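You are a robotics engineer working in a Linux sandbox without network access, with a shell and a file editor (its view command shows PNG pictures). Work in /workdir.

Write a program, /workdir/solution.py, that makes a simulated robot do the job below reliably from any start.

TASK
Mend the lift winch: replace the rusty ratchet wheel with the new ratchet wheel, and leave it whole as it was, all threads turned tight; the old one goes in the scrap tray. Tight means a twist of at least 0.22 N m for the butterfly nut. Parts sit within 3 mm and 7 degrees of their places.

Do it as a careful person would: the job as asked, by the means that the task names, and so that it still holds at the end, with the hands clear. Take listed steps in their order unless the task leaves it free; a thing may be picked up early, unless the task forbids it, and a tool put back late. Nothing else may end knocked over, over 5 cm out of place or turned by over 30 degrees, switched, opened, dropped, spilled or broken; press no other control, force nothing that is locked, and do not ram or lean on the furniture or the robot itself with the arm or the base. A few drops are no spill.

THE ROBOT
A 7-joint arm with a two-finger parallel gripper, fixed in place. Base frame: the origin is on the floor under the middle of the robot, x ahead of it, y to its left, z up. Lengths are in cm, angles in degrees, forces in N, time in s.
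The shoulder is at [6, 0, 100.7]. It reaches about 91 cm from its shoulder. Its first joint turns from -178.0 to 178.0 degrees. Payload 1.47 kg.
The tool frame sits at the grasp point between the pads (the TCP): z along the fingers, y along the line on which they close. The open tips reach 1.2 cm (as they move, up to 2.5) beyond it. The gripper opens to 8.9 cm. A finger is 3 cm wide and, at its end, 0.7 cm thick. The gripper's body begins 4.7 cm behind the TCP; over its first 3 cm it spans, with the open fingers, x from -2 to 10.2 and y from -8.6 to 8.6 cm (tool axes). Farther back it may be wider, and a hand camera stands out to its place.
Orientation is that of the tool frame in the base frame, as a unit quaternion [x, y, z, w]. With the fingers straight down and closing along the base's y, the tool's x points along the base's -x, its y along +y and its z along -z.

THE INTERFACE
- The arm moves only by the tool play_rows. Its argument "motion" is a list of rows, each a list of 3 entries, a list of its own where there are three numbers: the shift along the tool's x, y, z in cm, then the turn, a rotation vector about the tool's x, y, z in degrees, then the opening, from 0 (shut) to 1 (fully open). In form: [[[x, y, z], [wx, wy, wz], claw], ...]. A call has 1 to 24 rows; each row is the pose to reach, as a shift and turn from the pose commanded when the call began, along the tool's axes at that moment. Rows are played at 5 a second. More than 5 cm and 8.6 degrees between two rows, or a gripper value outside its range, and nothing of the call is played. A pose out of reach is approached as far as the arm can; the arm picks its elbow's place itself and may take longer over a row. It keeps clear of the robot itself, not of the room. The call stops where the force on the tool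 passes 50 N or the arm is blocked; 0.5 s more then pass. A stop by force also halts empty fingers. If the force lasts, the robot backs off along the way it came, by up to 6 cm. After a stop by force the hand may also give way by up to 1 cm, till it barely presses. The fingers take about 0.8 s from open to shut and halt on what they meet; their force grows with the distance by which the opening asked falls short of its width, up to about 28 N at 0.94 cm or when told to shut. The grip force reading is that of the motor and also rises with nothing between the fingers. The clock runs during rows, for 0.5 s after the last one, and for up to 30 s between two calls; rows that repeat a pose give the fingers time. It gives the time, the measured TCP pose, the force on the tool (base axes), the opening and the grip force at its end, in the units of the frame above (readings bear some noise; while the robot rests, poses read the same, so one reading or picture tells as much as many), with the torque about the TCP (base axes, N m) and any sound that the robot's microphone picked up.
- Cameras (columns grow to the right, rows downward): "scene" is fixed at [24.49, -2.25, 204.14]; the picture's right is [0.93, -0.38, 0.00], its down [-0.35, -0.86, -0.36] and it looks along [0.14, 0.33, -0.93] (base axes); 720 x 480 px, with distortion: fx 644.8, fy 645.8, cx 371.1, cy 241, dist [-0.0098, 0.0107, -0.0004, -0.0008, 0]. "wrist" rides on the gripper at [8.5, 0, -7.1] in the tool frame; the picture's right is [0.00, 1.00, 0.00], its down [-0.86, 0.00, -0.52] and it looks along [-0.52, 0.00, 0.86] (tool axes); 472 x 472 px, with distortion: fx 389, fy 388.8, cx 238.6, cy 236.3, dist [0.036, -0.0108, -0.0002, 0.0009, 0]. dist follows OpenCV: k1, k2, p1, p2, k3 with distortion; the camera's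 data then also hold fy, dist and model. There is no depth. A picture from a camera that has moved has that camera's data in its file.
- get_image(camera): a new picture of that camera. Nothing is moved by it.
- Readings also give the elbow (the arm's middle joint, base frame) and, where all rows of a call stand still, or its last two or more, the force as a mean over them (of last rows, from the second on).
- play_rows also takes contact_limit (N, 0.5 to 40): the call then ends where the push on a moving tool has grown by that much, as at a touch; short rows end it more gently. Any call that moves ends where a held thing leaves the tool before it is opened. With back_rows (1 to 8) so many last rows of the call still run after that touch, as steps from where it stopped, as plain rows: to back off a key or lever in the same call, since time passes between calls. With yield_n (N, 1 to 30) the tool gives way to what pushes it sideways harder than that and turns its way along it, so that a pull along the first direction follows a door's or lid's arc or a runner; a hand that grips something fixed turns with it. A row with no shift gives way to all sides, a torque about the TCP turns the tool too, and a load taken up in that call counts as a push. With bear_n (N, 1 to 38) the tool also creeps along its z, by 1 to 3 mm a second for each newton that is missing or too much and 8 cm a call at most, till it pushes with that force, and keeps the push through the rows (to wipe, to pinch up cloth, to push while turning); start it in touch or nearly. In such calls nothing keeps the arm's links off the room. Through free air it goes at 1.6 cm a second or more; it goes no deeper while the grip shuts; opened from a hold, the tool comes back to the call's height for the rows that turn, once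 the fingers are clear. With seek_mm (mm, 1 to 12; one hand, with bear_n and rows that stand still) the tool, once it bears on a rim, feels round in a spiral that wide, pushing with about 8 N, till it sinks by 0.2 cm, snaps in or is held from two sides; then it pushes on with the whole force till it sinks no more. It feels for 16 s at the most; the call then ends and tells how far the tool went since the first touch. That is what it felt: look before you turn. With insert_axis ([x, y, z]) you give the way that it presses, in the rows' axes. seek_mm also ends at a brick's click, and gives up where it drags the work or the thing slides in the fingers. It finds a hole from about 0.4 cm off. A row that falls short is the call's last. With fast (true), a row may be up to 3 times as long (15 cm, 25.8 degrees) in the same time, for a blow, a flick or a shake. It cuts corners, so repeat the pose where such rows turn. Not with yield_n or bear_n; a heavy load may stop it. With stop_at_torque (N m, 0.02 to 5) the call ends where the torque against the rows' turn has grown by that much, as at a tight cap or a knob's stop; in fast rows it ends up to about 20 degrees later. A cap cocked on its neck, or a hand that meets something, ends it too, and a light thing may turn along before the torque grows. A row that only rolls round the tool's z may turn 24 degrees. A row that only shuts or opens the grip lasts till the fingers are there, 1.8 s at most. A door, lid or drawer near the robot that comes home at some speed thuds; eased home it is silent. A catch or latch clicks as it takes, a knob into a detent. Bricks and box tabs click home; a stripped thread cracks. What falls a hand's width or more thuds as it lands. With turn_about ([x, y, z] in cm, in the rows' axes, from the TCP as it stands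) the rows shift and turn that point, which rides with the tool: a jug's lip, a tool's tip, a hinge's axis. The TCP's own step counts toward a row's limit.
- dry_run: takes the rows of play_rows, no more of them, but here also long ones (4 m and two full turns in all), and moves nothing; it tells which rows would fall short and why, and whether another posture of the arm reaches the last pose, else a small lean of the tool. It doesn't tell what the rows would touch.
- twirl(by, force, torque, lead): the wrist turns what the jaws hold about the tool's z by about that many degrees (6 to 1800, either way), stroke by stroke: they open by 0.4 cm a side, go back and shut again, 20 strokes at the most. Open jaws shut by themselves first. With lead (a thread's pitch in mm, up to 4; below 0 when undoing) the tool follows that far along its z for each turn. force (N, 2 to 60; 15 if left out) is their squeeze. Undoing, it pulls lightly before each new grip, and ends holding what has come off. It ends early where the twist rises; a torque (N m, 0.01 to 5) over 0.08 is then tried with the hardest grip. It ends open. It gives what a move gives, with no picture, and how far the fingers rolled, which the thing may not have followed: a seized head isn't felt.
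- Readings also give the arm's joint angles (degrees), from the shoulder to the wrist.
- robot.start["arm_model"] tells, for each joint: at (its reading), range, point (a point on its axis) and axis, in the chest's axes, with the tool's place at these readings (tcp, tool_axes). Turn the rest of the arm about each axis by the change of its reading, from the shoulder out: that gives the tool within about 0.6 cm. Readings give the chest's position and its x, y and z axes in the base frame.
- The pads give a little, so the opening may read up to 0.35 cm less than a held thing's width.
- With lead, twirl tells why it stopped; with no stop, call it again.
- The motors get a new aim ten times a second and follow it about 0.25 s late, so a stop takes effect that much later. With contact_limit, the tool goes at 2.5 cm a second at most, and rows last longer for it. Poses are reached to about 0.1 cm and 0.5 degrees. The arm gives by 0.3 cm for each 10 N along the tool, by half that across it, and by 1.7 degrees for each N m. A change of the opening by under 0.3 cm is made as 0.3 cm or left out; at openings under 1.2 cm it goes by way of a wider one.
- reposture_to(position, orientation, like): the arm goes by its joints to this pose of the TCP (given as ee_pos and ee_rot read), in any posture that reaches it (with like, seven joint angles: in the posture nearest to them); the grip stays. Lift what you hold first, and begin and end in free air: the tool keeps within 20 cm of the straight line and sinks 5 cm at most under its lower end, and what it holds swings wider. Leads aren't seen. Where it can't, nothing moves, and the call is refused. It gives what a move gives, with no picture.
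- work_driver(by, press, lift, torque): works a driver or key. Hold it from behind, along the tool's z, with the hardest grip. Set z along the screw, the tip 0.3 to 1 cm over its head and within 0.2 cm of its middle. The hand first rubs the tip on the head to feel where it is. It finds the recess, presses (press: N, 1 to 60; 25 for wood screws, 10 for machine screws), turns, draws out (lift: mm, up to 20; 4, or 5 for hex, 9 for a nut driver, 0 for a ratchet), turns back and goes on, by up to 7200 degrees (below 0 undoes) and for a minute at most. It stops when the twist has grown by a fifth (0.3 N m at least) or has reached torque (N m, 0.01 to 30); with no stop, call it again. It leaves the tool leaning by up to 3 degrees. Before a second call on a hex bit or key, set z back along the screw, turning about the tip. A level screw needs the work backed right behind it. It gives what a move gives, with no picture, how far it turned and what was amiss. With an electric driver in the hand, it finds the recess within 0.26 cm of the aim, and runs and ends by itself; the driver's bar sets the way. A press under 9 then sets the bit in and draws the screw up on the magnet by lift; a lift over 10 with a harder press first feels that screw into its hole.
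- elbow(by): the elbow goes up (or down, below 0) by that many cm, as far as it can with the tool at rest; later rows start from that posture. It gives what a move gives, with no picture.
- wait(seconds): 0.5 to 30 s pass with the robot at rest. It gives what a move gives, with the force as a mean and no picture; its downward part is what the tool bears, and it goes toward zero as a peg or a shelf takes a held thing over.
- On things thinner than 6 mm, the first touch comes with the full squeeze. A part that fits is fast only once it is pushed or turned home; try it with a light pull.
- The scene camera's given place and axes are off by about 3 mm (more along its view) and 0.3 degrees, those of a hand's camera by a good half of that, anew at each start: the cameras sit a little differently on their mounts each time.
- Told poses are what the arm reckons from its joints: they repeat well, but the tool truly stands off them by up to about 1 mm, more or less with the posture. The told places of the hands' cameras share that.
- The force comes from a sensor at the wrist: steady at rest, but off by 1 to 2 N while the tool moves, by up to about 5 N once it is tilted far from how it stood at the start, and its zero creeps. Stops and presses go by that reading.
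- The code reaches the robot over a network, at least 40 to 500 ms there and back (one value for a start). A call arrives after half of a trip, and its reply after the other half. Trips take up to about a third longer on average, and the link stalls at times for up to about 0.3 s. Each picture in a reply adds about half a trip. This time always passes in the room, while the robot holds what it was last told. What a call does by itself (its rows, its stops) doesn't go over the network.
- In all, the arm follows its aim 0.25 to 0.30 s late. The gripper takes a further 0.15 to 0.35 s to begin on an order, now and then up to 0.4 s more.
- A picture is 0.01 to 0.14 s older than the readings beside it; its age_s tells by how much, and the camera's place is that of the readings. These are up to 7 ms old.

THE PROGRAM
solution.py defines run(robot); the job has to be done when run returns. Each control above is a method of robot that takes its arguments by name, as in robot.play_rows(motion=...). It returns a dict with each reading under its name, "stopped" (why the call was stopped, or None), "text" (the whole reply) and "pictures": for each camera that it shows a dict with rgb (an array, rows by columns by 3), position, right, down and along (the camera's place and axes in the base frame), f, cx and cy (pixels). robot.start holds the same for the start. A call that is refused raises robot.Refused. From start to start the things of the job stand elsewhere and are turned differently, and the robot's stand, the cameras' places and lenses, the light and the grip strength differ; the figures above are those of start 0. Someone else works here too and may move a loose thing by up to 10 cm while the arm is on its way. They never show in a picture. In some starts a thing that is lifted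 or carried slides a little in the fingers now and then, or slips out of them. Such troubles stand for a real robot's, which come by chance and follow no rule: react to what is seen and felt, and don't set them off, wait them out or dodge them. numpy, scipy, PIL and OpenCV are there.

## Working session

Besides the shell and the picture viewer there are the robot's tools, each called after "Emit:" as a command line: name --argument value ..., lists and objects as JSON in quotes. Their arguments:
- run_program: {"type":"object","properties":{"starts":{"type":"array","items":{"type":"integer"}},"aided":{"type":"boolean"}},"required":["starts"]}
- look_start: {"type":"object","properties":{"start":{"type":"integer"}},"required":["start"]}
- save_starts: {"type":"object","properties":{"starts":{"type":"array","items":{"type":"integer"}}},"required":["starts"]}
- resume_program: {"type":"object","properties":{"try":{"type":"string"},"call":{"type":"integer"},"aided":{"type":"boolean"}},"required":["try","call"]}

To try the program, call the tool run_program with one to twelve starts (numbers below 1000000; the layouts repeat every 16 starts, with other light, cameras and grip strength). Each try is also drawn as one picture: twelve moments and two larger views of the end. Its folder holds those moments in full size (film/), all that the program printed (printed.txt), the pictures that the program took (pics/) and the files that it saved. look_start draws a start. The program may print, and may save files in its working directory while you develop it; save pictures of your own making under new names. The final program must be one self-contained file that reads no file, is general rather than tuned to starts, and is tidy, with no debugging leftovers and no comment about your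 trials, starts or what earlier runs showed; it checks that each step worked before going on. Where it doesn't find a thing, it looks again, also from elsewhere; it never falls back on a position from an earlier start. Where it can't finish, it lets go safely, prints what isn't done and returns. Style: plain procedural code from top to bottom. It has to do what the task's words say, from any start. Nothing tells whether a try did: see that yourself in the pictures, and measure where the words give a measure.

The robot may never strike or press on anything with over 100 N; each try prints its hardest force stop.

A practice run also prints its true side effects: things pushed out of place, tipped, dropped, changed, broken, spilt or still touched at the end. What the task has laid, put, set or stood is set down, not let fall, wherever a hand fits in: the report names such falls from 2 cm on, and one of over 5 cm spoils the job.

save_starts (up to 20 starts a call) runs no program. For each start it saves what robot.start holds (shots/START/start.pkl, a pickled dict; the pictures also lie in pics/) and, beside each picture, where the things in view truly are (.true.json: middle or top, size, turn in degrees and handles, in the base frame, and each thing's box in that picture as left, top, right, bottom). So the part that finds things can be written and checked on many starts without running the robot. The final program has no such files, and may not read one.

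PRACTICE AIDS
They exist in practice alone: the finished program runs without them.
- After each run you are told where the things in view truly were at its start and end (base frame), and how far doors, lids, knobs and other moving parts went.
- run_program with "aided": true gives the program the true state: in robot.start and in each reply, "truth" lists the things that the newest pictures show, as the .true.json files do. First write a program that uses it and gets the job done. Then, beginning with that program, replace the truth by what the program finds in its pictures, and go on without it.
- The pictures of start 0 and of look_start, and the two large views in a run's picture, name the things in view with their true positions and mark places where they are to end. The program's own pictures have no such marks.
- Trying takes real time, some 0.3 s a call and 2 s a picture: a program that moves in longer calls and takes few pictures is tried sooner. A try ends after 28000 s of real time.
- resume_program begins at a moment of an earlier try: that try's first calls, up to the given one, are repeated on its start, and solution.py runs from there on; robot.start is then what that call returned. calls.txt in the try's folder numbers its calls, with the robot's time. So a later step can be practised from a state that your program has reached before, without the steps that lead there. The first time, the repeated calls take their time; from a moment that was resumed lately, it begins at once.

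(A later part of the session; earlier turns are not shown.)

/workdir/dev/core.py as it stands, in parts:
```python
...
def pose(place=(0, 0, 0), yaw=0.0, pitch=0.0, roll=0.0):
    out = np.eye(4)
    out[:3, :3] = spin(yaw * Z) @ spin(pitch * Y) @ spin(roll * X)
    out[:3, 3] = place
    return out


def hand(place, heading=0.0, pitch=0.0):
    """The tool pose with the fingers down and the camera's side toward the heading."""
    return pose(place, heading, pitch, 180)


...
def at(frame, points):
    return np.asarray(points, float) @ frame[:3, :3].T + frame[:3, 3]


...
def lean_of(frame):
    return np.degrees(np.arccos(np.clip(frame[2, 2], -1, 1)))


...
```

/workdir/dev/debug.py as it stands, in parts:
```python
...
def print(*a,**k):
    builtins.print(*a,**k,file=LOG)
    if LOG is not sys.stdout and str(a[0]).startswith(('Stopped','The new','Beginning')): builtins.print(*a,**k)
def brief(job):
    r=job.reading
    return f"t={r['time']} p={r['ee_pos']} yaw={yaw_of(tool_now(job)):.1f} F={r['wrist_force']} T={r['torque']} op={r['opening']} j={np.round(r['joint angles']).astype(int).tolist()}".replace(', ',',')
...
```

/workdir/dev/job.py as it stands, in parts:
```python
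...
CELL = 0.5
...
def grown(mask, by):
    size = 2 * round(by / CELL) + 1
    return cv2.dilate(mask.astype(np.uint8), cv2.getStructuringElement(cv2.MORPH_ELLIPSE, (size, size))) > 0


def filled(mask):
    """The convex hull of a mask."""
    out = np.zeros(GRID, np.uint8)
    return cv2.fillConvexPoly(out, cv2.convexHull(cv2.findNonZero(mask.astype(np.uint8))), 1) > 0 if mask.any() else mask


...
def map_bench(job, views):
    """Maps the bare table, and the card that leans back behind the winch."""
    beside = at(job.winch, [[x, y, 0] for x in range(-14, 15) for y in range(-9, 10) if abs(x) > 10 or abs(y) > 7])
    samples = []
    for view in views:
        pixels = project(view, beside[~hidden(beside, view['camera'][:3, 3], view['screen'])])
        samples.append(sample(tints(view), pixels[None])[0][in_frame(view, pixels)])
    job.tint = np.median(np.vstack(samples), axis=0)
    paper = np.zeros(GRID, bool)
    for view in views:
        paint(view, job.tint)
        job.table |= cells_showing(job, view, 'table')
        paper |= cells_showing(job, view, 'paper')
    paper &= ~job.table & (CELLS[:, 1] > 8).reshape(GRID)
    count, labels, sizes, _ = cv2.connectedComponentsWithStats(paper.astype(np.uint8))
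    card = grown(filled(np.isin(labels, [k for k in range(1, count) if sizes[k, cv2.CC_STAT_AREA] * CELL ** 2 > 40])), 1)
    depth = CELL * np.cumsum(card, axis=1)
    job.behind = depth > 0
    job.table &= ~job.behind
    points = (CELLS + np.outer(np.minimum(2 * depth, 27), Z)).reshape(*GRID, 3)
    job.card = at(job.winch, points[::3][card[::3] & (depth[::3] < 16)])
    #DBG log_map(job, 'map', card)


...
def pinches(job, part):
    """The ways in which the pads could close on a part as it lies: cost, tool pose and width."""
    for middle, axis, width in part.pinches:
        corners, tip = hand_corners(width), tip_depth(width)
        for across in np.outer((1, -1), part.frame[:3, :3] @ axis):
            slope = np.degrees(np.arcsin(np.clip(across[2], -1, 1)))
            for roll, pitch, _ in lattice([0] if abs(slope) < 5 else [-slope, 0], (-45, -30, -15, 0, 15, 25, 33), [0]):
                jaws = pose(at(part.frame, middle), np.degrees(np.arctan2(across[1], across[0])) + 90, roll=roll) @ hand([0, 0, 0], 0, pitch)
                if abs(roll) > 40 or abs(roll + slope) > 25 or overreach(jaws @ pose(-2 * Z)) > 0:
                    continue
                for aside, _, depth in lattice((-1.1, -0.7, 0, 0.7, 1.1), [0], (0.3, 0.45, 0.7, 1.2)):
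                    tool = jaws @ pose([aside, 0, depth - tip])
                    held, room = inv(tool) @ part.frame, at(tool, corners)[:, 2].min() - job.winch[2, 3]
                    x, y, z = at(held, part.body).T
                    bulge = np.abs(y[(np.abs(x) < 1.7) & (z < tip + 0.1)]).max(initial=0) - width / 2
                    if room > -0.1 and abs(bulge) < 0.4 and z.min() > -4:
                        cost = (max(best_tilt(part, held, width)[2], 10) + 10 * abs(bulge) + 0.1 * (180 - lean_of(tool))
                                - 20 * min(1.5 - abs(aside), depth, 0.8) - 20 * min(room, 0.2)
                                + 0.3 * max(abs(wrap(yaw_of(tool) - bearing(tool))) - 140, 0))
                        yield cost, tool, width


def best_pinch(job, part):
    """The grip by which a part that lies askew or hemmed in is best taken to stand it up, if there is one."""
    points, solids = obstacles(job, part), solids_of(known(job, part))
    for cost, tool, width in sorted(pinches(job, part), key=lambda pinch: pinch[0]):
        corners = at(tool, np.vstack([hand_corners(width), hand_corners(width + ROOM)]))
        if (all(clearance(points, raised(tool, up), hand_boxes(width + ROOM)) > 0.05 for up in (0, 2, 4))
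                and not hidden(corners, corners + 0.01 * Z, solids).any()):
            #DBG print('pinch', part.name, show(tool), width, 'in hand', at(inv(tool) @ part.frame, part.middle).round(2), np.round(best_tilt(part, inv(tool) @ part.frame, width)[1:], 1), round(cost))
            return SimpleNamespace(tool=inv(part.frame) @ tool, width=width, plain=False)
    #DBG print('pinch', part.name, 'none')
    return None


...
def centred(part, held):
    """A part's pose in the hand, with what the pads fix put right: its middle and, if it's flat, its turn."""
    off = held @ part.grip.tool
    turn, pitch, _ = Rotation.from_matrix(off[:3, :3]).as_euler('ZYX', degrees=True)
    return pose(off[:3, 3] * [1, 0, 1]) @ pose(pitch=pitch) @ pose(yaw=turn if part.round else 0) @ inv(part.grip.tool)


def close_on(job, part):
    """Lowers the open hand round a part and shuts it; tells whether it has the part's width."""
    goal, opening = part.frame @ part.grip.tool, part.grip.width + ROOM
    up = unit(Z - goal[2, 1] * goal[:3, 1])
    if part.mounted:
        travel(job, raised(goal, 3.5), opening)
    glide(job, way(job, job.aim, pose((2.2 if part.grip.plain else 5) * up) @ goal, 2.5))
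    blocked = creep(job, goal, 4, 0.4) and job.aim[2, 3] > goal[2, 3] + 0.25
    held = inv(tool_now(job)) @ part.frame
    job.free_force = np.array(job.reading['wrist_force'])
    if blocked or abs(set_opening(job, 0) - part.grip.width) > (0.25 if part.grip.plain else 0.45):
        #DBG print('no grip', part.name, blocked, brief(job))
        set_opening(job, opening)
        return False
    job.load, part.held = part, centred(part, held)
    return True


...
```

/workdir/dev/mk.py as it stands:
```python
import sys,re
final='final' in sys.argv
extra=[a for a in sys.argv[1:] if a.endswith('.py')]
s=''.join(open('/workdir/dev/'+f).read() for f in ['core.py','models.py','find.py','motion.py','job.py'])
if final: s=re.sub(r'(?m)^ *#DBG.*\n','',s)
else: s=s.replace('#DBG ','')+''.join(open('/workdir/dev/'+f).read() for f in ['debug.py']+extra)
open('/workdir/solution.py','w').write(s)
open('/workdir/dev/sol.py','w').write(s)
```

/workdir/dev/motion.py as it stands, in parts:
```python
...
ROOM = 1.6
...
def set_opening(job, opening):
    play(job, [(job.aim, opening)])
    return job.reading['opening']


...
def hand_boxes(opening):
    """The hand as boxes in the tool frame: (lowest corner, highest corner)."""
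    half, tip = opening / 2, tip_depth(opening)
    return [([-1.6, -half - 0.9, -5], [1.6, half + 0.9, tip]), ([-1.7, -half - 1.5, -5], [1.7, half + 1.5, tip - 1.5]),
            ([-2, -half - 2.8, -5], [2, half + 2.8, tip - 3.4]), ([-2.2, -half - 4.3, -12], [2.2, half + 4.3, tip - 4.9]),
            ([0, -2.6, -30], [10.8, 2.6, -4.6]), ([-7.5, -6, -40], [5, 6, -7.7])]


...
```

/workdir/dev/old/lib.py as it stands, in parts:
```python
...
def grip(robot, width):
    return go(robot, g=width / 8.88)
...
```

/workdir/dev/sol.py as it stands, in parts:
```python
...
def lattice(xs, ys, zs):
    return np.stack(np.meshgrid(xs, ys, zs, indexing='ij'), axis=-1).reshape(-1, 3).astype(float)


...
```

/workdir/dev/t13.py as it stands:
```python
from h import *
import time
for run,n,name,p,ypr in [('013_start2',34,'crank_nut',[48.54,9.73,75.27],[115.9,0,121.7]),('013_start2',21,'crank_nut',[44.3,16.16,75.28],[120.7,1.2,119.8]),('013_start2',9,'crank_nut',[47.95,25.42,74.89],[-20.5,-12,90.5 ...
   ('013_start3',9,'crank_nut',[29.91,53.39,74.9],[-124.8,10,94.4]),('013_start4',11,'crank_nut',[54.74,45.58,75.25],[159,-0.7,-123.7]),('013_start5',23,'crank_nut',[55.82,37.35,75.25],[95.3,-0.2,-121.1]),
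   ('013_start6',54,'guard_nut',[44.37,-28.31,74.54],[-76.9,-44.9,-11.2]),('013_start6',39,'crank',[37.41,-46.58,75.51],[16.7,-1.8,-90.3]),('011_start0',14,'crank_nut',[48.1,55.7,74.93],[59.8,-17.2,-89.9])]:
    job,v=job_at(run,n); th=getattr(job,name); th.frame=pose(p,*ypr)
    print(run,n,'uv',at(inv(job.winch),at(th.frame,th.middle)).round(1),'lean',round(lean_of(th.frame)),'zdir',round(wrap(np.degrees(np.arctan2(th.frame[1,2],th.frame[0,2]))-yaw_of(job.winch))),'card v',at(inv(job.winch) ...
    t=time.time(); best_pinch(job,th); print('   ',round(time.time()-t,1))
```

View /workdir/dev/v.png

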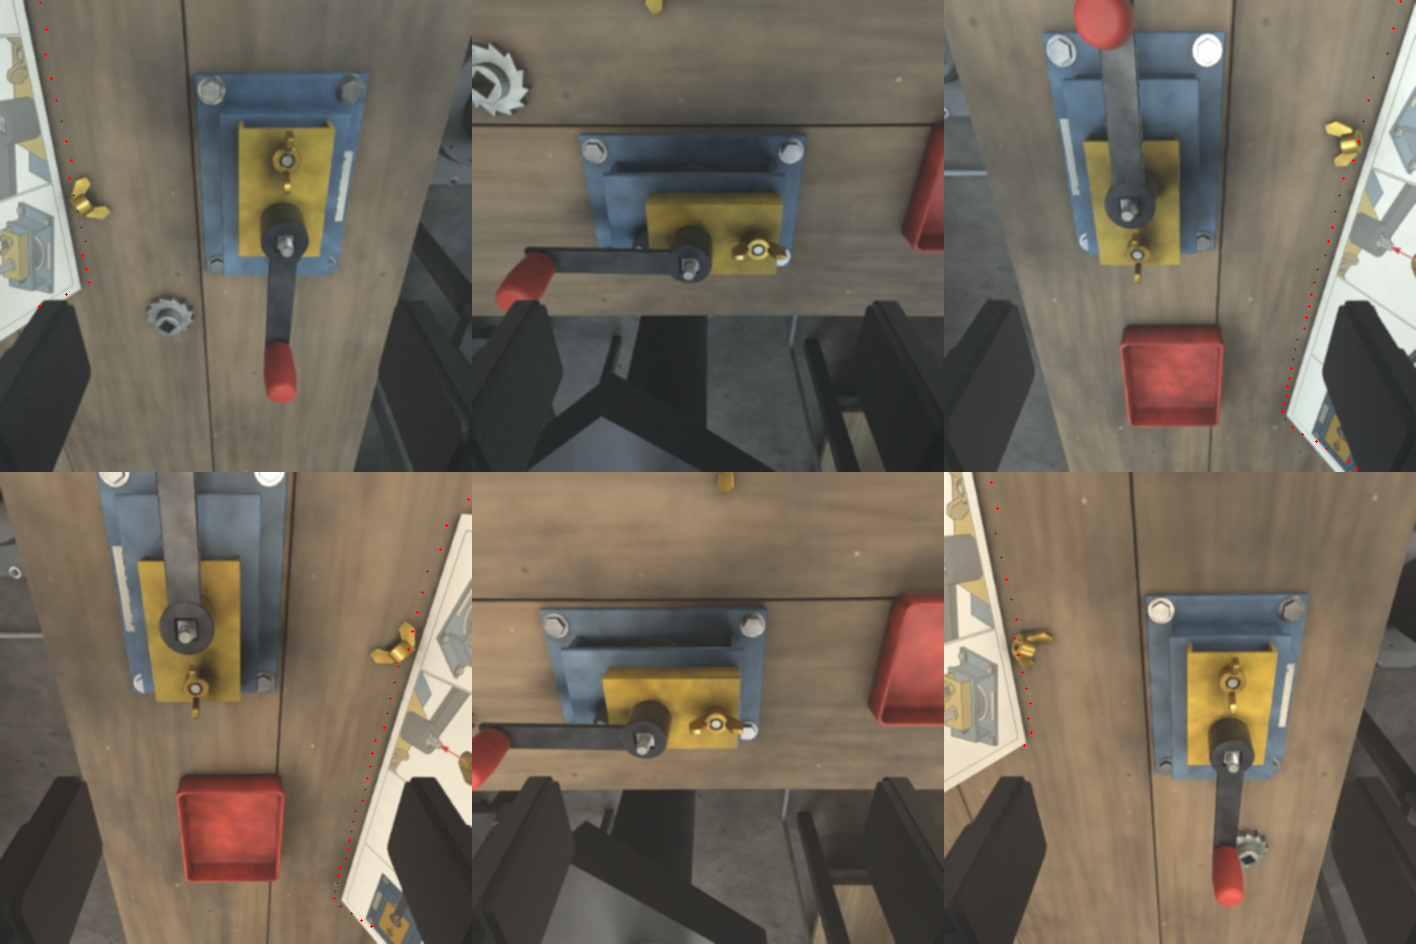

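```bash
cd /workdir/dev && python3 - <<'E'
s=open('job.py').read()
s=s.replace('''            for roll, pitch, _ in lattice([0] if abs(slope) < 5 else [-slope, 0], (-45, -30, -15, 0, 15, 25, 33), [0]):
                jaws = pose(at(part.frame, middle), np.degrees(np.arctan2(across[1], across[0])) + 90, roll=roll) @ hand([0, 0, 0], 0, pitch)
''','''            heading = np.degrees(np.arctan2(across[1], across[0])) + 90
            for swing, pitch, roll in lattice((0, -18, 18, -36, 36), (-45, -35, -25, -12, 0, 12, 25, 33), {-round(slope, -1), 0}):
                jaws = pose(at(part.frame, middle), heading + swing, roll=roll) @ hand([0, 0, 0], 0, pitch)
''').replace("{-round(slope, -1), 0}","sorted({-round(slope, -1), 0})")
s=s.replace("if room > -0.1 and abs(bulge) < 0.4 and z.min() > -4:","if room > -0.1 and abs(bulge) < 0.45 and z.min() > -4:")
s=s.replace("+ 10 * abs(bulge) + 0.1 * (180 - lean_of(tool))","+ 10 * abs(bulge) + 1.5 * abs(swing) + 0.1 * (180 - lean_of(tool))")
s=s.replace("hand_boxes(width + ROOM)) > 0.05 for up in (0, 2, 4))","hand_boxes(width + ROOM)) > 0.05 + 0.08 * up for up in (0, 2, 4))")
s=s.replace("if sizes[k, cv2.CC_STAT_AREA] * CELL ** 2 > 40])), 1)","if sizes[k, cv2.CC_STAT_AREA] * CELL ** 2 > 40]))").replace("card = grown(filled(","card = filled(")
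s=s.replace("    job.behind = depth > 0\n","    job.behind = grown(depth > 0, 0.5)\n")
s=s.replace('''    if blocked or abs(set_opening(job, 0) - part.grip.width) > (0.25 if part.grip.plain else 0.45):
        #DBG print('no grip', part.name, blocked, brief(job))
        set_opening(job, opening)
        return False
    job.load, part.held = part, centred(part, held)
''','''    if blocked or abs(set_opening(job, 0) - part.grip.width) > (0.25 if part.grip.plain else 0.4 * part.grip.width):
        #DBG print('no grip', part.name, blocked, brief(job))
        set_opening(job, opening)
        return False
    job.load, part.held, part.grip.width = part, centred(part, held), job.reading['opening']
''')
open('job.py','w').write(s)
s=open('t13.py').read()
s=s.replace("    print(run,n,'uv'","    job.card=job.card+job.winch[:3,1]*1.0\n    print(run,n,'uv'")
open('t13.py','w').write(s)
E
python3 mk.py; python3 t13.py
```

```text
013_start2 34 uv [24.8 -7.9  0.6] lean 122 zdir 71 card v 21.0 pinch crank's nut [49.94 10.41 76.68] ypr [ 25.9  12.  180. ] 3.68 in hand [-0.12  0.    2.1 ] [ 0.1 50.2] 47
    0.2
013_start2 21 uv [17.2 -6.3  0.6] lean 120 zdir 75 card v 21.0 pinch crank's nut [45.66 16.95 76.73] ypr [ 30.7  12.  180. ] 3.68 in hand [-0.12 -0.    2.1 ] [ 0.1 48.2] 44
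    0.2
013_start2 9 uv [13.4  0.8  0.8] lean 90 zdir -65 card v 21.0 pinch crank's nut [47.59 24.45 76.97] ypr [-110.5   12.   180. ] 3.68 in hand [0.58 0.   2.02] [ 0.7 24.3] 13
    0.3
013_start3 21 uv [-29.2  -4.9   0.5] lean 125 zdir 129 card v 18.5 pinch crank's nut [13.39 57.5  76.82] ypr [ 83.1  25.  180. ] 3.68 in hand [0.98 0.   2.12] [ 1.  47.5] 46
    0.1
013_start3 9 uv [-15.8   3.7   0.8] lean 94 zdir -171 card v 18.5 pinch crank's nut [28.72 54.24 77.07] ypr [145.2  33.  180. ] 3.68 in hand [ 0.99 -0.    2.05] [ 1.2 11.5] 4
    0.3
013_start4 11 uv [-1.2 15.   0.6] lean 124 zdir -66 card v 16.0 pinch crank's nut [54.49 44.76 76.77] ypr [-129.   12.  180.] 3.68 in hand [0.59 0.03 2.1 ] [ 0.7 60.1] 91
    0.2
013_start5 23 uv [ 4.4 15.1  0.6] lean 121 zdir -130 card v 15.6 pinch crank's nut [54.46 37.03 76.96] ypr [ 41.3 -35.  180. ] 3.68 in hand [-0.99  0.06  2.14] [ 1.2 64.7] 117
    0.3
013_start6 54 uv [-10.    0.8   1.3] lean 46 zdir -138 card v 18.4 pinch guard's nut [ 45.01 -28.8   78.32] ypr [  95.1    0.  -170. ] 0.4 in hand [1.38 0.04 3.  ] [0.6 4.9] -5
    0.8
013_start6 39 uv [14.5  0.5  1.1] lean 90 zdir -118 card v 18.4 pinch crank [ 32.32 -45.65  77.25] ypr [-163.3  -12.   180. ] 0.42 in hand [4.32 2.62 3.02] [ 0. 41.] 24
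    0.3
011_start0 14 uv [-4.4 18.1  0.9] lean 90 zdir -166 card v 16.5 pinch crank's nut [46.63 55.23 76.95] ypr [-120.2   12.   180. ] 2.08 in hand [-0.7   0.13  2.22] [ 0.3 47.1] 50
    0.4
```

```bash
cd /workdir/dev; wc -l core.py models.py find.py motion.py job.py debug.py drop.py; cat mk.py; cat core.py
```

```text
  284 core.py
  141 models.py
  147 find.py
  196 motion.py
  782 job.py
   36 debug.py
   35 drop.py
 1621 total
import sys,re
final='final' in sys.argv
extra=[a for a in sys.argv[1:] if a.endswith('.py')]
s=''.join(open('/workdir/dev/'+f).read() for f in ['core.py','models.py','find.py','motion.py','job.py'])
if final: s=re.sub(r'(?m)^ *#DBG.*\n','',s)
else: s=s.replace('#DBG ','')+''.join(open('/workdir/dev/'+f).read() for f in ['debug.py']+extra)
open('/workdir/solution.py','w').write(s)
open('/workdir/dev/sol.py','w').write(s)
"""Mends the lift winch: takes it apart down to the rusty ratchet wheel, scraps that, fits the new
wheel and builds the winch up again. Lengths are in cm, angles in degrees, forces in N, twists in N m."""
from functools import cache
from types import SimpleNamespace

import cv2
import numpy as np
from scipy.spatial.transform import Rotation

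X, Y, Z = np.eye(3)


# ---------------------------------------------------------------- poses
# A pose is a 4 x 4 matrix.

def spin(vector):
    return Rotation.from_rotvec(np.asarray(vector, float), degrees=True).as_matrix()


def pose(place=(0, 0, 0), yaw=0.0, pitch=0.0, roll=0.0):
    out = np.eye(4)
    out[:3, :3] = spin(yaw * Z) @ spin(pitch * Y) @ spin(roll * X)
    out[:3, 3] = place
    return out


def hand(place, heading=0.0, pitch=0.0):
    """The tool pose with the fingers down and the camera's side toward the heading."""
    return pose(place, heading, pitch, 180)


def raised(frame, by):
    return pose(by * Z) @ frame


def inv(frame):
    return np.linalg.inv(frame)


def at(frame, points):
    return np.asarray(points, float) @ frame[:3, :3].T + frame[:3, 3]


def nudged(frame, step):
    """The pose shifted by step[:3] and turned about its own origin by step[3:] (outer axes)."""
    out = frame.copy()
    out[:3, :3] = spin(step[3:]) @ frame[:3, :3]
    out[:3, 3] += step[:3]
    return out


def yaw_of(frame):
    return np.degrees(np.arctan2(frame[1, 0], frame[0, 0]))


def lean_of(frame):
    return np.degrees(np.arccos(np.clip(frame[2, 2], -1, 1)))


def apart(a, b):
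    """The distance and the angle between two poses."""
    return np.linalg.norm(a[:3, 3] - b[:3, 3]), np.degrees(Rotation.from_matrix(a[:3, :3].T @ b[:3, :3]).magnitude())


def unit(vectors):
    return vectors / np.maximum(np.linalg.norm(vectors, axis=-1, keepdims=True), 1e-9)


def wrap(angle, period=360.0):
    return (angle + period / 2) % period - period / 2


# ---------------------------------------------------------------- shapes
# A shape has edge points with their directions, convex solids that hide things, and round posts
# whose outlines depend on the view.

def join(*shapes):
    return {'points': np.vstack([s['points'] for s in shapes]),
            'along': np.vstack([s['along'] for s in shapes]),
            'solids': [x for s in shapes for x in s['solids']],
            'posts': [x for s in shapes for x in s['posts']]}


def wire(corners, step=0.25, closed=True):
    corners = np.asarray(corners, float)
    points, along = [np.zeros((0, 3))], [np.zeros((0, 3))]
    for a, b in zip(corners if closed else corners[:-1], np.roll(corners, -1, axis=0)):
        length = np.linalg.norm(b - a)
        n = max(1, round(length / step))
        points.append(a + np.outer((np.arange(n) + 0.5) / n, b - a))
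        along.append(np.tile((b - a) / length, (n, 1)))
    return {'points': np.vstack(points), 'along': np.vstack(along), 'solids': [], 'posts': []}


def level(outline, z):
    return np.column_stack([outline, np.full(len(outline), z)])


def oblong(x0, x1, y0, y1):
    return np.array([[x0, y0], [x1, y0], [x1, y1], [x0, y1]], float)


def circle(x, y, radius, n=24):
    angle = (np.arange(n) + 0.5) * 2 * np.pi / n
    return np.column_stack([x + radius * np.cos(angle), y + radius * np.sin(angle)])


def solid(outline, z0, z1):
    """A convex upright prism (outline anticlockwise) that only hides; it adds no edges."""
    side = np.roll(outline, -1, axis=0) - outline
    normals = np.column_stack([side[:, 1], -side[:, 0]]) / np.linalg.norm(side, axis=1)[:, None]
    planes = np.vstack([np.column_stack([level(normals, 0), -np.sum(normals * outline, axis=1)]),
                        [0, 0, 1, -z1], [0, 0, -1, z0]])
    return dict(wire([]), solids=[planes])


def prism(outline, z0, z1, step=0.25):
    return join(solid(outline, z0, z1), wire(level(outline, z1), step), wire(level(outline, z0), step))


def post(x, y, radius, z0, z1, n=24, foot=True):
    outline = circle(x, y, radius, n)
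    rims = [wire(level(outline, z), 9) for z in ([z0, z1] if foot else [z1])]
    sides = dict(wire([]), posts=[(np.array([x, y, z0], float), np.array([x, y, z1], float), radius)])
    return join(solid(outline, z0, z1), sides, *rims)


def moved(shape, frame):
    return {'points': at(frame, shape['points']), 'along': shape['along'] @ frame[:3, :3].T,
            'solids': [planes @ inv(frame) for planes in shape['solids']],
            'posts': [(at(frame, a), at(frame, b), radius) for a, b, radius in shape['posts']]}


def hidden(points, eye, solids, skin=0.04):
    out = np.zeros(len(points), bool)
    for planes in solids:
        height = points @ planes[:, :3].T + planes[:, 3] + skin
        rate = (eye - points) @ planes[:, :3].T
        cross = -height / np.where(np.abs(rate) < 1e-9, 1e-9, rate)
        enter = np.where(rate <= -1e-9, cross, 0).max(axis=1)
        leave = np.where(rate > -1e-9, cross, 1).min(axis=1)
        out |= np.maximum(enter, 0) < np.minimum(leave, 1)
    return out


def visible_edges(shape, eye):
    """The shape's edge points that show from an eye, and their directions."""
    lines = [shape]
    for a, b, radius in shape['posts']:
        axis = unit(b - a)
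        out = eye - a - axis * (axis @ (eye - a))
        near = radius / max(np.linalg.norm(out), 1e-9)
        for side in (-1, 1) if near < 0.5 else ():
            offset = radius * (near * unit(out) + side * np.sqrt(1 - near ** 2) * np.cross(axis, unit(out)))
            lines.append(wire([a + offset, b + offset], 0.2, closed=False))
    points, along = (np.vstack([line[key] for line in lines]) for key in ('points', 'along'))
    keep = (np.abs(np.sum(along * unit(eye - points), axis=1)) < 0.96) & ~hidden(points, eye, shape['solids'])
    return points[keep], along[keep]


def fingers(opening):
    """The gripper in the tool frame, a little oversize, as something that hides."""
    half, tip = opening / 2, tip_depth(opening)
    parts = []
    for side in (-1, 1):
        for width, thick, z0, z1 in ((1.62, 0.85, tip - 2.0, tip + 0.12), (1.7, 1.5, tip - 4.2, tip - 1.55),
                                     (2.0, 2.6, tip - 9.0, tip - 3.5)):
            y0, y1 = sorted([side * (half - 0.1), side * (half + thick)])
            parts.append(solid(oblong(-width, width, y0, y1), z0, z1))
    return join(*parts)


def tip_depth(opening):
    """How far the finger tips reach beyond the TCP."""
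    return float(np.interp(opening, [0, 0.8, 1.8, 2.7, 3.6, 4.4, 5.3, 7.1, 8.9],
                           [2.45, 2.5, 2.52, 2.51, 2.45, 2.38, 2.25, 1.85, 1.24]))


# ---------------------------------------------------------------- pictures

def make_view(picture, fix=np.eye(4), screen=()):
    camera = pose(picture['position'])
    axes = np.column_stack([picture['right'], picture['down'], picture['along']])
    camera[:3, :3] = Rotation.from_matrix(axes).as_matrix()
    rgb = np.asarray(picture['rgb'], np.float32)
    return {'told': camera, 'camera': camera @ fix, 'screen': list(screen),
            'focal': np.array([picture['f'], picture.get('fy', picture['f'])]),
            'centre': np.array([picture['cx'], picture['cy']]),
            'dist': np.array(picture.get('dist', np.zeros(5)), float),
            'rgb': cv2.GaussianBlur(rgb, (0, 0), 0.8)}


def project(view, points, camera=None):
    local = at(inv(view['camera'] if camera is None else camera), points)
    depth = np.maximum(local[..., 2], 0.5)
    x, y = np.clip(local[..., 0] / depth, -1.5, 1.5), np.clip(local[..., 1] / depth, -1.5, 1.5)
    k1, k2, p1, p2, k3 = view['dist']
    r2 = x * x + y * y
    gain = 1 + r2 * (k1 + r2 * (k2 + r2 * k3))
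    bent = np.stack([x * gain + 2 * p1 * x * y + p2 * (r2 + 2 * x * x),
                     y * gain + p1 * (r2 + 2 * y * y) + 2 * p2 * x * y], axis=-1)
    return bent * view['focal'] + view['centre']


def seen_from(view, frame):
    """The same view, told in the coordinates of another frame."""
    return dict(view, camera=inv(frame) @ view['camera'], screen=[planes @ frame for planes in view['screen']])


def in_frame(view, pixels, margin=3):
    rows, columns = view['rgb'].shape[:2]
    return np.all((pixels > margin) & (pixels < np.array([columns, rows]) - 1 - margin), axis=-1)


def sample(image, pixels):
    pixels = np.asarray(pixels, np.float32)
    return cv2.remap(image, pixels[..., 0], pixels[..., 1], cv2.INTER_LINEAR, borderMode=cv2.BORDER_REPLICATE)


def edges_in_view(view, shape, frame, cover=()):
    """The shape's edge points that the view can show: own coordinates, pixels and pixel normals."""
    points, along = visible_edges(shape, at(inv(frame), view['camera'][:3, 3]))
    world = at(frame, points)
    pixels = project(view, world)
    tangent = project(view, at(frame, points + 0.05 * along)) - pixels
    keep = in_frame(view, pixels) & ~hidden(world, view['camera'][:3, 3], view['screen'] + list(cover))
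    return points[keep], pixels[keep], unit(tangent[keep] @ [[0, 1], [-1, 0]])


def match_edges(view, pixels, normals, reach):
    """For each expected edge point: how far along its normal the picture's edge lies, and its strength."""
    offsets = np.arange(-reach - 1.5, reach + 1.51, 0.5)
    tangent = np.column_stack([normals[:, 1], -normals[:, 0]])
    profile = sum(sample(view['rgb'], pixels[:, None] + offsets[:, None] * normals[:, None] + k * tangent[:, None])
                  for k in (-1.2, 0, 1.2)) / 3
    slope = np.linalg.norm(profile[:, 2:] - profile[:, :-2], axis=2)
    slope /= 0.6 + profile.mean(axis=(1, 2))[:, None] / 250
    before, middle, after = slope[:, :-2], slope[:, 1:-1], slope[:, 2:]
    offsets = offsets[2:-2]
    worth = np.sqrt(middle) * ((middle >= before) & (middle > after)) * np.exp(-(offsets / reach) ** 2)
    rows, best = np.arange(len(pixels)), worth.argmax(axis=1)
    a, b, c = before[rows, best], middle[rows, best], after[rows, best]
    shift = offsets[best] + 0.25 * np.clip((c - a) / np.maximum(2 * b - a - c, 1e-6), -1, 1)
    return shift, np.where(worth[rows, best] > 0, np.clip((b - 2.0) / 6.0, 0, 1), 0)


def fit(views, shape, frame, slack, reaches=(6, 4, 2.5, 1.5), cover=(), camera_slack=None):
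    """Pulls a shape's pose onto the edges in the views.

    slack says how far each of the pose's six values may be off (0 holds it). With camera_slack the
    camera's place on its mount is fitted too, and the views are updated. Gives the pose and the share
    of the visible edge points that lie on an edge of the picture."""
    slack = np.concatenate([slack, np.zeros(6) if camera_slack is None else camera_slack]).astype(float)
    free = np.flatnonzero(slack)
    cameras = [view['camera'] for view in views]
    values = np.zeros(12)

    def misses(values, found):
        body, mount = nudged(frame, values[:6]), nudged(np.eye(4), values[6:])
        return np.concatenate([np.sum((project(views[k], at(body, points), cameras[k] @ mount) - goals) * normals, 1)
                               for k, points, goals, normals, _ in found])

    for reach in reaches:
        found = []
        for k, view in enumerate(views):
            points, pixels, normals = edges_in_view(view, shape, nudged(frame, values[:6]), cover)
            if len(points) >= 8:
                shift, strength = match_edges(view, pixels, normals, reach)
                found.append((k, points, pixels + shift[:, None] * normals, normals, strength))
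        if not found:
            return frame, 0.0
        strength = np.concatenate([f[4] for f in found])
        miss = misses(values, found)
        slopes = np.column_stack([(misses(values + 0.01 * np.eye(12)[i], found) - miss) / 0.01 for i in free])
        prior = np.diag((2.0 / slack[free]) ** 2)
        step = np.zeros(len(free))
        for width in np.geomspace(reach, max(0.2 * reach, 0.4), 8):
            weight = strength / (1 + ((miss + slopes @ step) / width) ** 2) ** 2
            step = -np.linalg.solve(slopes.T @ (weight[:, None] * slopes) + prior,
                                    slopes.T @ (weight * miss) + prior @ values[free])
        values[free] += step
        for view, camera in zip(views, cameras):
            view['camera'] = camera @ nudged(np.eye(4), values[6:])
    return nudged(frame, values[:6]), float(np.mean(strength * (np.abs(misses(values, found)) < 1.0)))
```

```bash
cd /workdir/dev; cat models.py find.py
```

```text
# ---------------------------------------------------------------- the winch and its parts
# The winch's frame lies on the table under the spindle, with x toward the guard's stud.
# A part's frame lies at the bottom of its bore (for the guard: under its large hole).

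DIRECTIONS = np.array([spin(137.5 * k * Z) @ [np.sqrt(1 - z * z), 0, z] for k, z in enumerate(np.linspace(-0.99, 0.99, 80))])


def base_shape():
    shapes = [prism(oblong(-8.5, 8.5, -5.98, 5.98), 0, 0.45), prism(oblong(-6.2, 6.6, -4.17, 4.17), 3.56, 3.98),
              solid(oblong(-5.8, 6.0, -3.9, 3.9), 0.4, 3.7), wire(level(oblong(-3.04, 3.04, -5.75, -4.3), 0.45)),
              solid(oblong(-0.6, 0.6, -0.6, 0.6), 4, 8.6), wire(level(oblong(-0.5, 0.5, -0.5, 0.5), 8.8)),
              post(0, 0, 0.31, 8.6, 9.97, 12, False), post(4.6, 0, 0.31, 4, 7.03, 12, False)]
    for x in (-7.45, 7.45):
        for y in (-4.84, 4.84):
            shapes += [wire(level(circle(x, y, 0.96), 0.65), 9), solid(circle(x, y, 0.8, 8), 0.4, 1.15)]
    return join(*shapes)


def wheel_shape():
    angle = np.radians(np.repeat(np.arange(12) * 30.0, 2) + np.tile([0, 1.6], 12))
    teeth = np.tile([2.426, 1.965], 12)[:, None] * np.column_stack([np.cos(angle), np.sin(angle)])
    shapes = [solid(np.array([[0, 0], teeth[k - 1], teeth[k]]), 0, 0.82) for k in range(0, 24, 2)]
    shapes += [wire(level(teeth, z), 0.25) for z in (0, 0.82)]
    shapes += [wire(level(oblong(-0.625, 0.625, -0.625, 0.625), z), 0.1) for z in (0, 2.2)]
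    return join(solid(teeth[1::2], 0, 0.82), post(0, 0, 1.19, 0.82, 2.2), *shapes)


def guard_shape():
    top = oblong(-3, 6.2, -2.9, 2.9)
    shapes = [wire(level(top, 1.9)), solid(top, 1.6, 1.9)]
    shapes += [wire(level(hole, z), 9) for hole in (circle(0, 0, 1.28), circle(4.6, 0, 0.478, 12)) for z in (1.6, 1.9)]
    for y in (-2.9, 2.9):
        shapes += [solid(oblong(-3, 6.2, *sorted([y, 0.9 * y])), 0, 1.9),
                   wire([[-3, y, 1.9], [-3, y, 0], [6.2, y, 0], [6.2, y, 1.9]], closed=False)]
    return join(*shapes)


def crank_shape():
    bore = [wire(level(oblong(-0.63, 0.63, -0.63, 0.63), z), 0.2) for z in (0, 2.62)]
    return join(post(0, 0, 1.46, 0, 2.62), prism(oblong(-10.46, -1.0, -0.88, 0.88), 2.14, 2.56), *bore,
                post(-9.47, 0, 1.12, 3.3, 5.8, foot=False), solid(circle(-9.47, 0, 1.0, 12), 2.56, 6.5))


def nut_shape():
    outline = np.array([[0.81, 0.06], [1.84, 1.22], [1.78, 1.86], [1.64, 2.08], [1.02, 1.96], [0.6, 1.0]])
    ribs = [wire([[x, z, -0.19], [x, z, 0.19]], 0.12, closed=False) for x, z in outline[[1, 3, 4]]]
    wing = moved(join(prism(outline, -0.19, 0.19, 0.15), *ribs), pose(roll=90))
    bore = [wire(level(circle(0, 0, 0.49, 16), z), 9) for z in (0, 1.07)]
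    return join(wing, moved(wing, pose(yaw=180)), post(0, 0, 0.83, 0, 1.07), *bore)


def tray_shape():
    rims = [wire(level(oblong(-x, x, -y, y), z)) for x, y, z in ((6.48, 4.99, 2.8), (6.25, 4.76, 2.8), (6.48, 4.99, 0))]
    walls = [moved(solid(oblong(*wall), 0, 2.8), pose(yaw=yaw)) for yaw in (0, 180)
             for wall in ((6.25, 6.48, -4.99, 4.99), (-6.48, 6.48, 4.76, 4.99))]
    return join(solid(oblong(-6.3, 6.3, -4.8, 4.8), 0, 0.4), *rims, *walls)


def sights(shape, middle, gap):
    """What a shape shows toward each of the DIRECTIONS: 48 edge points, the same a little farther
    along their edges, and 24 points that lie a gap outside its outline."""
    out = []
    for direction in DIRECTIONS:
        eye = middle + 30 * direction
        points, along = visible_edges(shape, eye)
        across = gap * unit(np.cross(along, direction))
        beside = np.vstack([points + across, points - across])
        beside = beside[~hidden(2 * beside - eye, eye, shape['solids'], -0.5 * gap)]
        out.append(np.vstack([some[np.linspace(0, len(some) - 1, n).astype(int)]
                              for some, n in ((points, 48), (points + 0.1 * along, 48), (beside, 24))]))
    return np.array(out)


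def thing(name, shape, spots, period, tip=0.0, **facts):
    """spots: (colour, points that show it); period: the turn after which it looks the same; tip: its pitch
    when it stands on the table. A part also has its seat on the winch and the height over it at which it
    enters, its grips (tool poses) and its width in them, and pinches (middle, closing direction, width)
    by which it can be taken when it lies askew."""
    spots = [(colour, np.asarray(points, float)) for colour, points in spots]
    body = np.vstack([shape['points'], *(points for _, points in spots)])
    middle = spots[0][1].mean(axis=0)
    size = np.linalg.norm(body - body.mean(axis=0), axis=1).max()
    facts = dict(frame=None, last_seen=None, mounted=False, threaded=False, round=False, pinches=[]) | facts
    return SimpleNamespace(name=name, shape=shape, spots=spots, period=period, body=body, middle=middle, size=size,
                           upright=pose(pitch=tip), sights=sights(shape, middle, 0.25 + 0.05 * size), **facts)


def resting(thing, frame):
    """The pose, turned like the frame, in which a thing lies on the level z = 0 with its middle over the origin."""
    return pose(-np.append(at(frame, thing.middle)[:2], at(frame, thing.body)[:, 2].min())) @ frame


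def make_wheel(name, colour):
    body = np.vstack([level(circle(0, 0, 1.6, 12), 0.6), level(circle(0, 0, 0.95, 6), 1.8)])
    grips = [pose(yaw=heading) @ pose([0, 0, 1.0 + 1.5 * np.sin(np.radians(lean))], pitch=-lean) @ hand([0, 0, 2.51])
             for lean in (0, 12, 24) for heading in range(0, 360, 15)]
    pinches = [([0, 0, z], spin(angle * Z) @ X, width) for z, width in ((0.41, 4.8), (1.7, 2.38)) for angle in range(0, 180, 30)]
    return thing(name, wheel_shape(), [(colour, body)], 90, seat=pose([0, 0, 4]), entry=4.8, grips=grips, width=2.33,
                 pinches=pinches + [([0, 0, 1.1], Z, 2.2)], round=True)


def make_guard():
    top = [[x, y, 1.75] for x in (-2.5, -1, 1, 2.5, 4, 5.7) for y in (-2.4, -1.6, 1.6, 2.4)]
    pinches = [([x, 0, 0.95], Y, 5.81) for x in (1.6, -1, 4.2)] + [([1.6, y, 0.95], Z, 1.9) for y in (-2, 2)]
    return thing('ratchet guard', guard_shape(), [('yellow', top)], 360, seat=pose([0, 0, 4]), entry=1.5,
                 grips=[hand([1.6, 0, 2.45]), hand([1.6, 0, 2.45], 180)], width=5.81, pinches=pinches)


def make_crank():
    handle = [[-9.47 + x, y, z] for x, y in circle(0, 0, 0.7, 4) for z in (3.5, 5, 6.4)]
    steel = np.vstack([level(circle(0, 0, 1.1, 6), 1.8), [[x, 0, 2.35] for x in range(-7, -1)]])
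    pinches = [([-9.47, 0, 4.9], X, 2.24), ([-4.3, 0, 2.35], Y, 1.8), ([-4.3, 0, 2.35], Z, 0.42), ([0, 0, 1.2], X, 2.92)]
    return thing('crank', crank_shape(), [('red', handle), ('dark', steel)], 360, tip=-12.8, seat=pose([0, 0, 6.2]), entry=2.6,
                 grips=[hand([-3.9, 0, 3.72]), hand([-3.9, 0, 3.72], 180)], width=1.8, pinches=pinches)


def make_nut(name, seat):
    body = np.vstack([level(circle(0, 0, 0.65, 6), 0.9), [[x, 0, abs(x) + 0.15] for x in (-1.6, -1.3, -1, 1, 1.3, 1.6)]])
    pinches = [([0, 0, 1.3], X, 3.68), ([0, 0, 1.04], Z, 2.08), ([0, 0, 0.53], Y, 1.66)] + [([x, 0, 1.55], Y, 0.4) for x in (-1.35, 1.35)]
    return thing(name, nut_shape(), [('yellow', body)], 180, seat=pose(seat), entry=1.15,
                 grips=[hand([0, 0, 3.7]), hand([0, 0, 3.7], 180)], width=0.41, pinches=pinches, threaded=True)


def make_tray():
    floor = [[x, y, 0.3] for x in (-5.8, -3, 3, 5.8) for y in (-4.3, 0, 4.3)]
    rim = [[x, y, 2.6] for x in (-6, 0, 6) for y in (-4.7, 4.7)]
    return thing('scrap tray', tray_shape(), [('red', floor + rim)], 180,
                 grips=[hand([0, 0, 9], heading) for heading in range(0, 360, 30)], width=7.2)


def make_winch(parts):
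    """The whole winch, with the given parts on their seats."""
    guard = [[x, y, 5.9] for x in (-2, 0, 2, 4, 5.7) for y in (-2.3, 2.3)]
    plate = [[x, y, 0.45] for x in (-5.5, -4, 4, 5.5) for y in (-5.3, 5.3)] + \
            [[x, y, 0.45] for x in (-7.8, 7.8) for y in (-3, -1.5, 1.5, 3)] + \
            [[x, y, 4] for x in (-5.3, -2, 2, 5) for y in (-3.6, 3.6)]
    handle = [[-9.47, 0, z] for z in (10, 11, 12)]
    shape = join(base_shape(), *(moved(part.shape, part.seat) for part in parts))
    return thing('winch', shape, [('yellow', guard), ('blue', plate), ('red', handle)], 360)


# ---------------------------------------------------------------- finding things in pictures

def tints(view):
    """How red, how yellow and how bright each pixel is."""
    light = np.log(cv2.GaussianBlur(view['rgb'], (0, 0), 0.7) + 4)
    return np.dstack([light[..., 0] - light[..., 1], light[..., 1] - light[..., 2], light[..., 1]])


def paint(view, table_tint):
    """Sorts the pixels into colours, judged against the table's tint."""
    red, yellow, bright = np.moveaxis(tints(view) - table_tint, -1, 0)
    warm = red + yellow
    masks = {'table': (np.abs(warm) < 0.12) & (np.abs(red - yellow) < 0.12) & (bright < 0.45),
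             'yellow': (yellow > 0.17) & (red < 0.3), 'red': (red > 0.33) & (yellow < 0.1),
             'rust': (red > 0.12) & (red < 0.36) & (np.abs(yellow - 0.09) < 0.13),
             'blue': warm < -0.27, 'grey': (warm < -0.12) & (warm > -0.45) & (bright > -0.7),
             'dark': (warm < -0.14) & (warm > -0.55), 'paper': (bright > 0.4) & (warm < 0),
             'shade': (warm < 0) & (warm > -0.27) & (bright < -0.1)}
    view['colours'] = {name: np.pad(mask[1:-1, 1:-1], 1).astype(np.float32) for name, mask in masks.items()}


def indices(view, pixels):
    return tuple(np.clip(np.round(pixels[..., k]), 0, view['rgb'].shape[1 - k] - 1).astype(int) for k in (1, 0))


def shows(view, colour, points):
    """For each point, whether the picture has that colour there."""
    return view['colours'][colour][indices(view, project(view, points))]


def clues(view, thing, known):
    """Layers that speak for a thing: two for the direction of edges, one where its outline can't end, and
    one for each of its colours. What the known things (shape, pose, colour) explain counts less."""
    lines, alike = np.zeros((2, *view['rgb'].shape[:2]), np.float32)
    for shape, frame, colour in known:
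        lines[indices(view, edges_in_view(view, shape, frame)[1])] = 1
        if colour == thing.spots[0][0]:
            cv2.fillConvexPoly(alike, cv2.convexHull(project(view, at(frame, shape['points'])).astype(np.int32)), 1)
    down, right = np.gradient(view['rgb'] / (0.6 + view['rgb'].mean(axis=2, keepdims=True) / 250), axis=(0, 1))
    grain = np.dstack([(down ** 2 - right ** 2).sum(axis=2), -2 * (down * right).sum(axis=2)])
    strength = np.clip((np.linalg.norm(grain, axis=2) ** 0.5 - 2) / 6, 0, 1) * (1 - 0.7 * cv2.dilate(lines, np.ones((5, 5))))
    colours = [view['colours'][colour] for colour, _ in thing.spots]
    alike = cv2.dilate(alike, np.ones((5, 5)))
    return np.dstack([unit(grain) * strength[..., None], np.max(colours, axis=0) * (1 - alike),
                      *(mask * (1 - 0.25 * alike) for mask in colours)]).astype(np.float32)


def likeness(view, layers, thing, frames):
    """For each of many poses: how well the thing's edges and how well its colours agree with the clues."""
    turns, places = frames[:, :3, :3], frames[:, None, :3, 3]
    eyes = ((view['camera'][:3, 3] - places) @ turns)[:, 0] - thing.middle
    spots = np.vstack([points for _, points in thing.spots])
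    cloud = np.hstack([thing.sights[(eyes @ DIRECTIONS.T).argmax(axis=1)], np.tile(spots, (len(frames), 1, 1))])
    pixels = project(view, cloud @ turns.transpose(0, 2, 1) + places)
    seen = layers[indices(view, pixels)] * in_frame(view, pixels)[..., None]
    x, y = np.moveaxis(unit(pixels[:, 48:96] - pixels[:, :48]), -1, 0)
    own = np.repeat(3 + np.arange(len(thing.spots)), [len(points) for _, points in thing.spots])
    return ((seen[:, :48, 0] * (x * x - y * y) + seen[:, :48, 1] * 2 * x * y).mean(axis=1),
            seen[:, 120 + np.arange(len(spots)), own].mean(axis=1) - 0.6 * seen[:, 96:120, 2].mean(axis=1))


def shaken(thing, frames, steps):
    """The poses, each shifted and turned about the thing's centre by its step."""
    out, centre = frames.copy(), thing.body.mean(axis=0)
    out[:, :3, :3] = Rotation.from_rotvec(steps[:, 3:]).as_matrix() @ frames[:, :3, :3]
    out[:, :3, 3] += steps[:, :3] + (frames - out)[:, :3, :3] @ centre
    return out


def search(views, thing, guesses, slack, known=()):
    """Improves many guessed poses at once, from coarse to fine. Gives the best one and its merit (0 to 1)."""
    if not len(guesses):
        return None, 0.0
    random = np.random.default_rng(0)
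    sharp = [clues(view, thing, known) for view in views]
    scale = (np.array(slack) > 0) / np.repeat([1, 0.6 * thing.size], 3)
    frames, spread = guesses, 0.2 + 0.1 * thing.size
    for chains in (240, 120, 60, 30):
        layers = []
        for view, image in zip(views, sharp):
            blur = 0.4 * spread * view['focal'][0] / np.median(np.linalg.norm(frames[:, :3, 3] - view['camera'][:3, 3], axis=1))
            layers.append(cv2.GaussianBlur(image, (0, 0), blur))
            layers[-1][..., :2] *= 1 + blur / 4

        def score(poses):
            return np.concatenate([sum(sum(likeness(view, image, thing, some)) for view, image in zip(views, layers))
                                   for some in np.array_split(poses, 1 + len(poses) // 1000)])

        frames = frames[np.argsort(-score(frames))[:chains]]
        for _ in range(max(np.count_nonzero(slack) - 1, 2)):
            steps = random.normal(0, spread, (len(frames), 16, 6)) * scale * np.linspace(0, 1, 16)[:, None]
            trials = shaken(thing, np.repeat(frames, 16, axis=0), steps.reshape(-1, 6))
            frames = trials[16 * np.arange(len(frames)) + score(trials).reshape(-1, 16).argmax(axis=1)]
        spread *= 0.6
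    distinct = []
    for frame in frames[np.argsort(-score(frames))]:
        if all(apart(frame, other)[0] > 0.3 or apart(frame, other)[1] > 10 for other in distinct):
            distinct.append(frame)
    best = max((refine(views, thing, frame, slack, known) for frame in distinct[:5]), key=merit_of)
    twins = [refine(views, thing, best[0] @ pose(yaw=turn), slack, known) for turn in (30, 60) if thing.round]
    return max([best] + twins, key=merit_of)


def merit_of(found):
    return found[1]


def refine(views, thing, guess, slack, known=()):
    """A thing's pose near a guess, with a merit that counts both its edges and its colours."""
    views = [view for view in views if in_frame(view, project(view, at(guess, thing.middle)))]
    if not views:
        return guess, 0.0
    cover = [planes for shape, frame, _ in known for planes in moved(shape, frame)['solids']]
    frame, edges = fit(views, thing.shape, guess, slack, (5, 3.5, 2.5, 1.5), cover)
    grain, colour = np.mean([likeness(view, clues(view, thing, known), thing, frame[None]) for view in views], axis=0)[:, 0]
    #DBG LAST[:] = edges, grain, colour
    return frame, float(np.sqrt(edges * max(colour, 0) * np.clip(0.3 + 2 * grain, 0, 1)))


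def lattice(xs, ys, zs):
    return np.stack(np.meshgrid(xs, ys, zs, indexing='ij'), axis=-1).reshape(-1, 3).astype(float)


def scattered(thing, places, turns, count):
    """Random poses that have the thing's middle at one of the places, and one of the turns plus any yaw."""
    if not len(places):
        return []
    random = np.random.default_rng(0)
    frames = np.tile(np.eye(4), (count, 1, 1))
    frames[:, :3, :3] = spin(np.outer(random.uniform(0, 360, count), Z)) @ random.choice(turns, count)
    frames[:, :3, 3] = random.choice(places, count) - frames[:, :3, :3] @ thing.middle
    return frames


def search_upright(views, thing, places, slack, known=()):
    """Searches for a thing that stands upright on one of the places."""
    places = places + at(resting(thing, thing.upright), thing.middle)
    places = places[np.any([shows(view, thing.spots[0][0], places) > 0 for view in views], axis=0)]
    return search(views, thing, scattered(thing, places, [thing.upright[:3, :3]], 8000), slack, known)


def spot_winch(view, winch, heights):
    """The winch's pose in a view, on a table at one of the heights, with its merit."""
    paint(view, np.median(tints(view).reshape(-1, 3), axis=0))
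    return search_upright([view], winch, lattice(range(-90, 90), range(-90, 90), heights), [2, 2, 3, 0, 0, 8])
```

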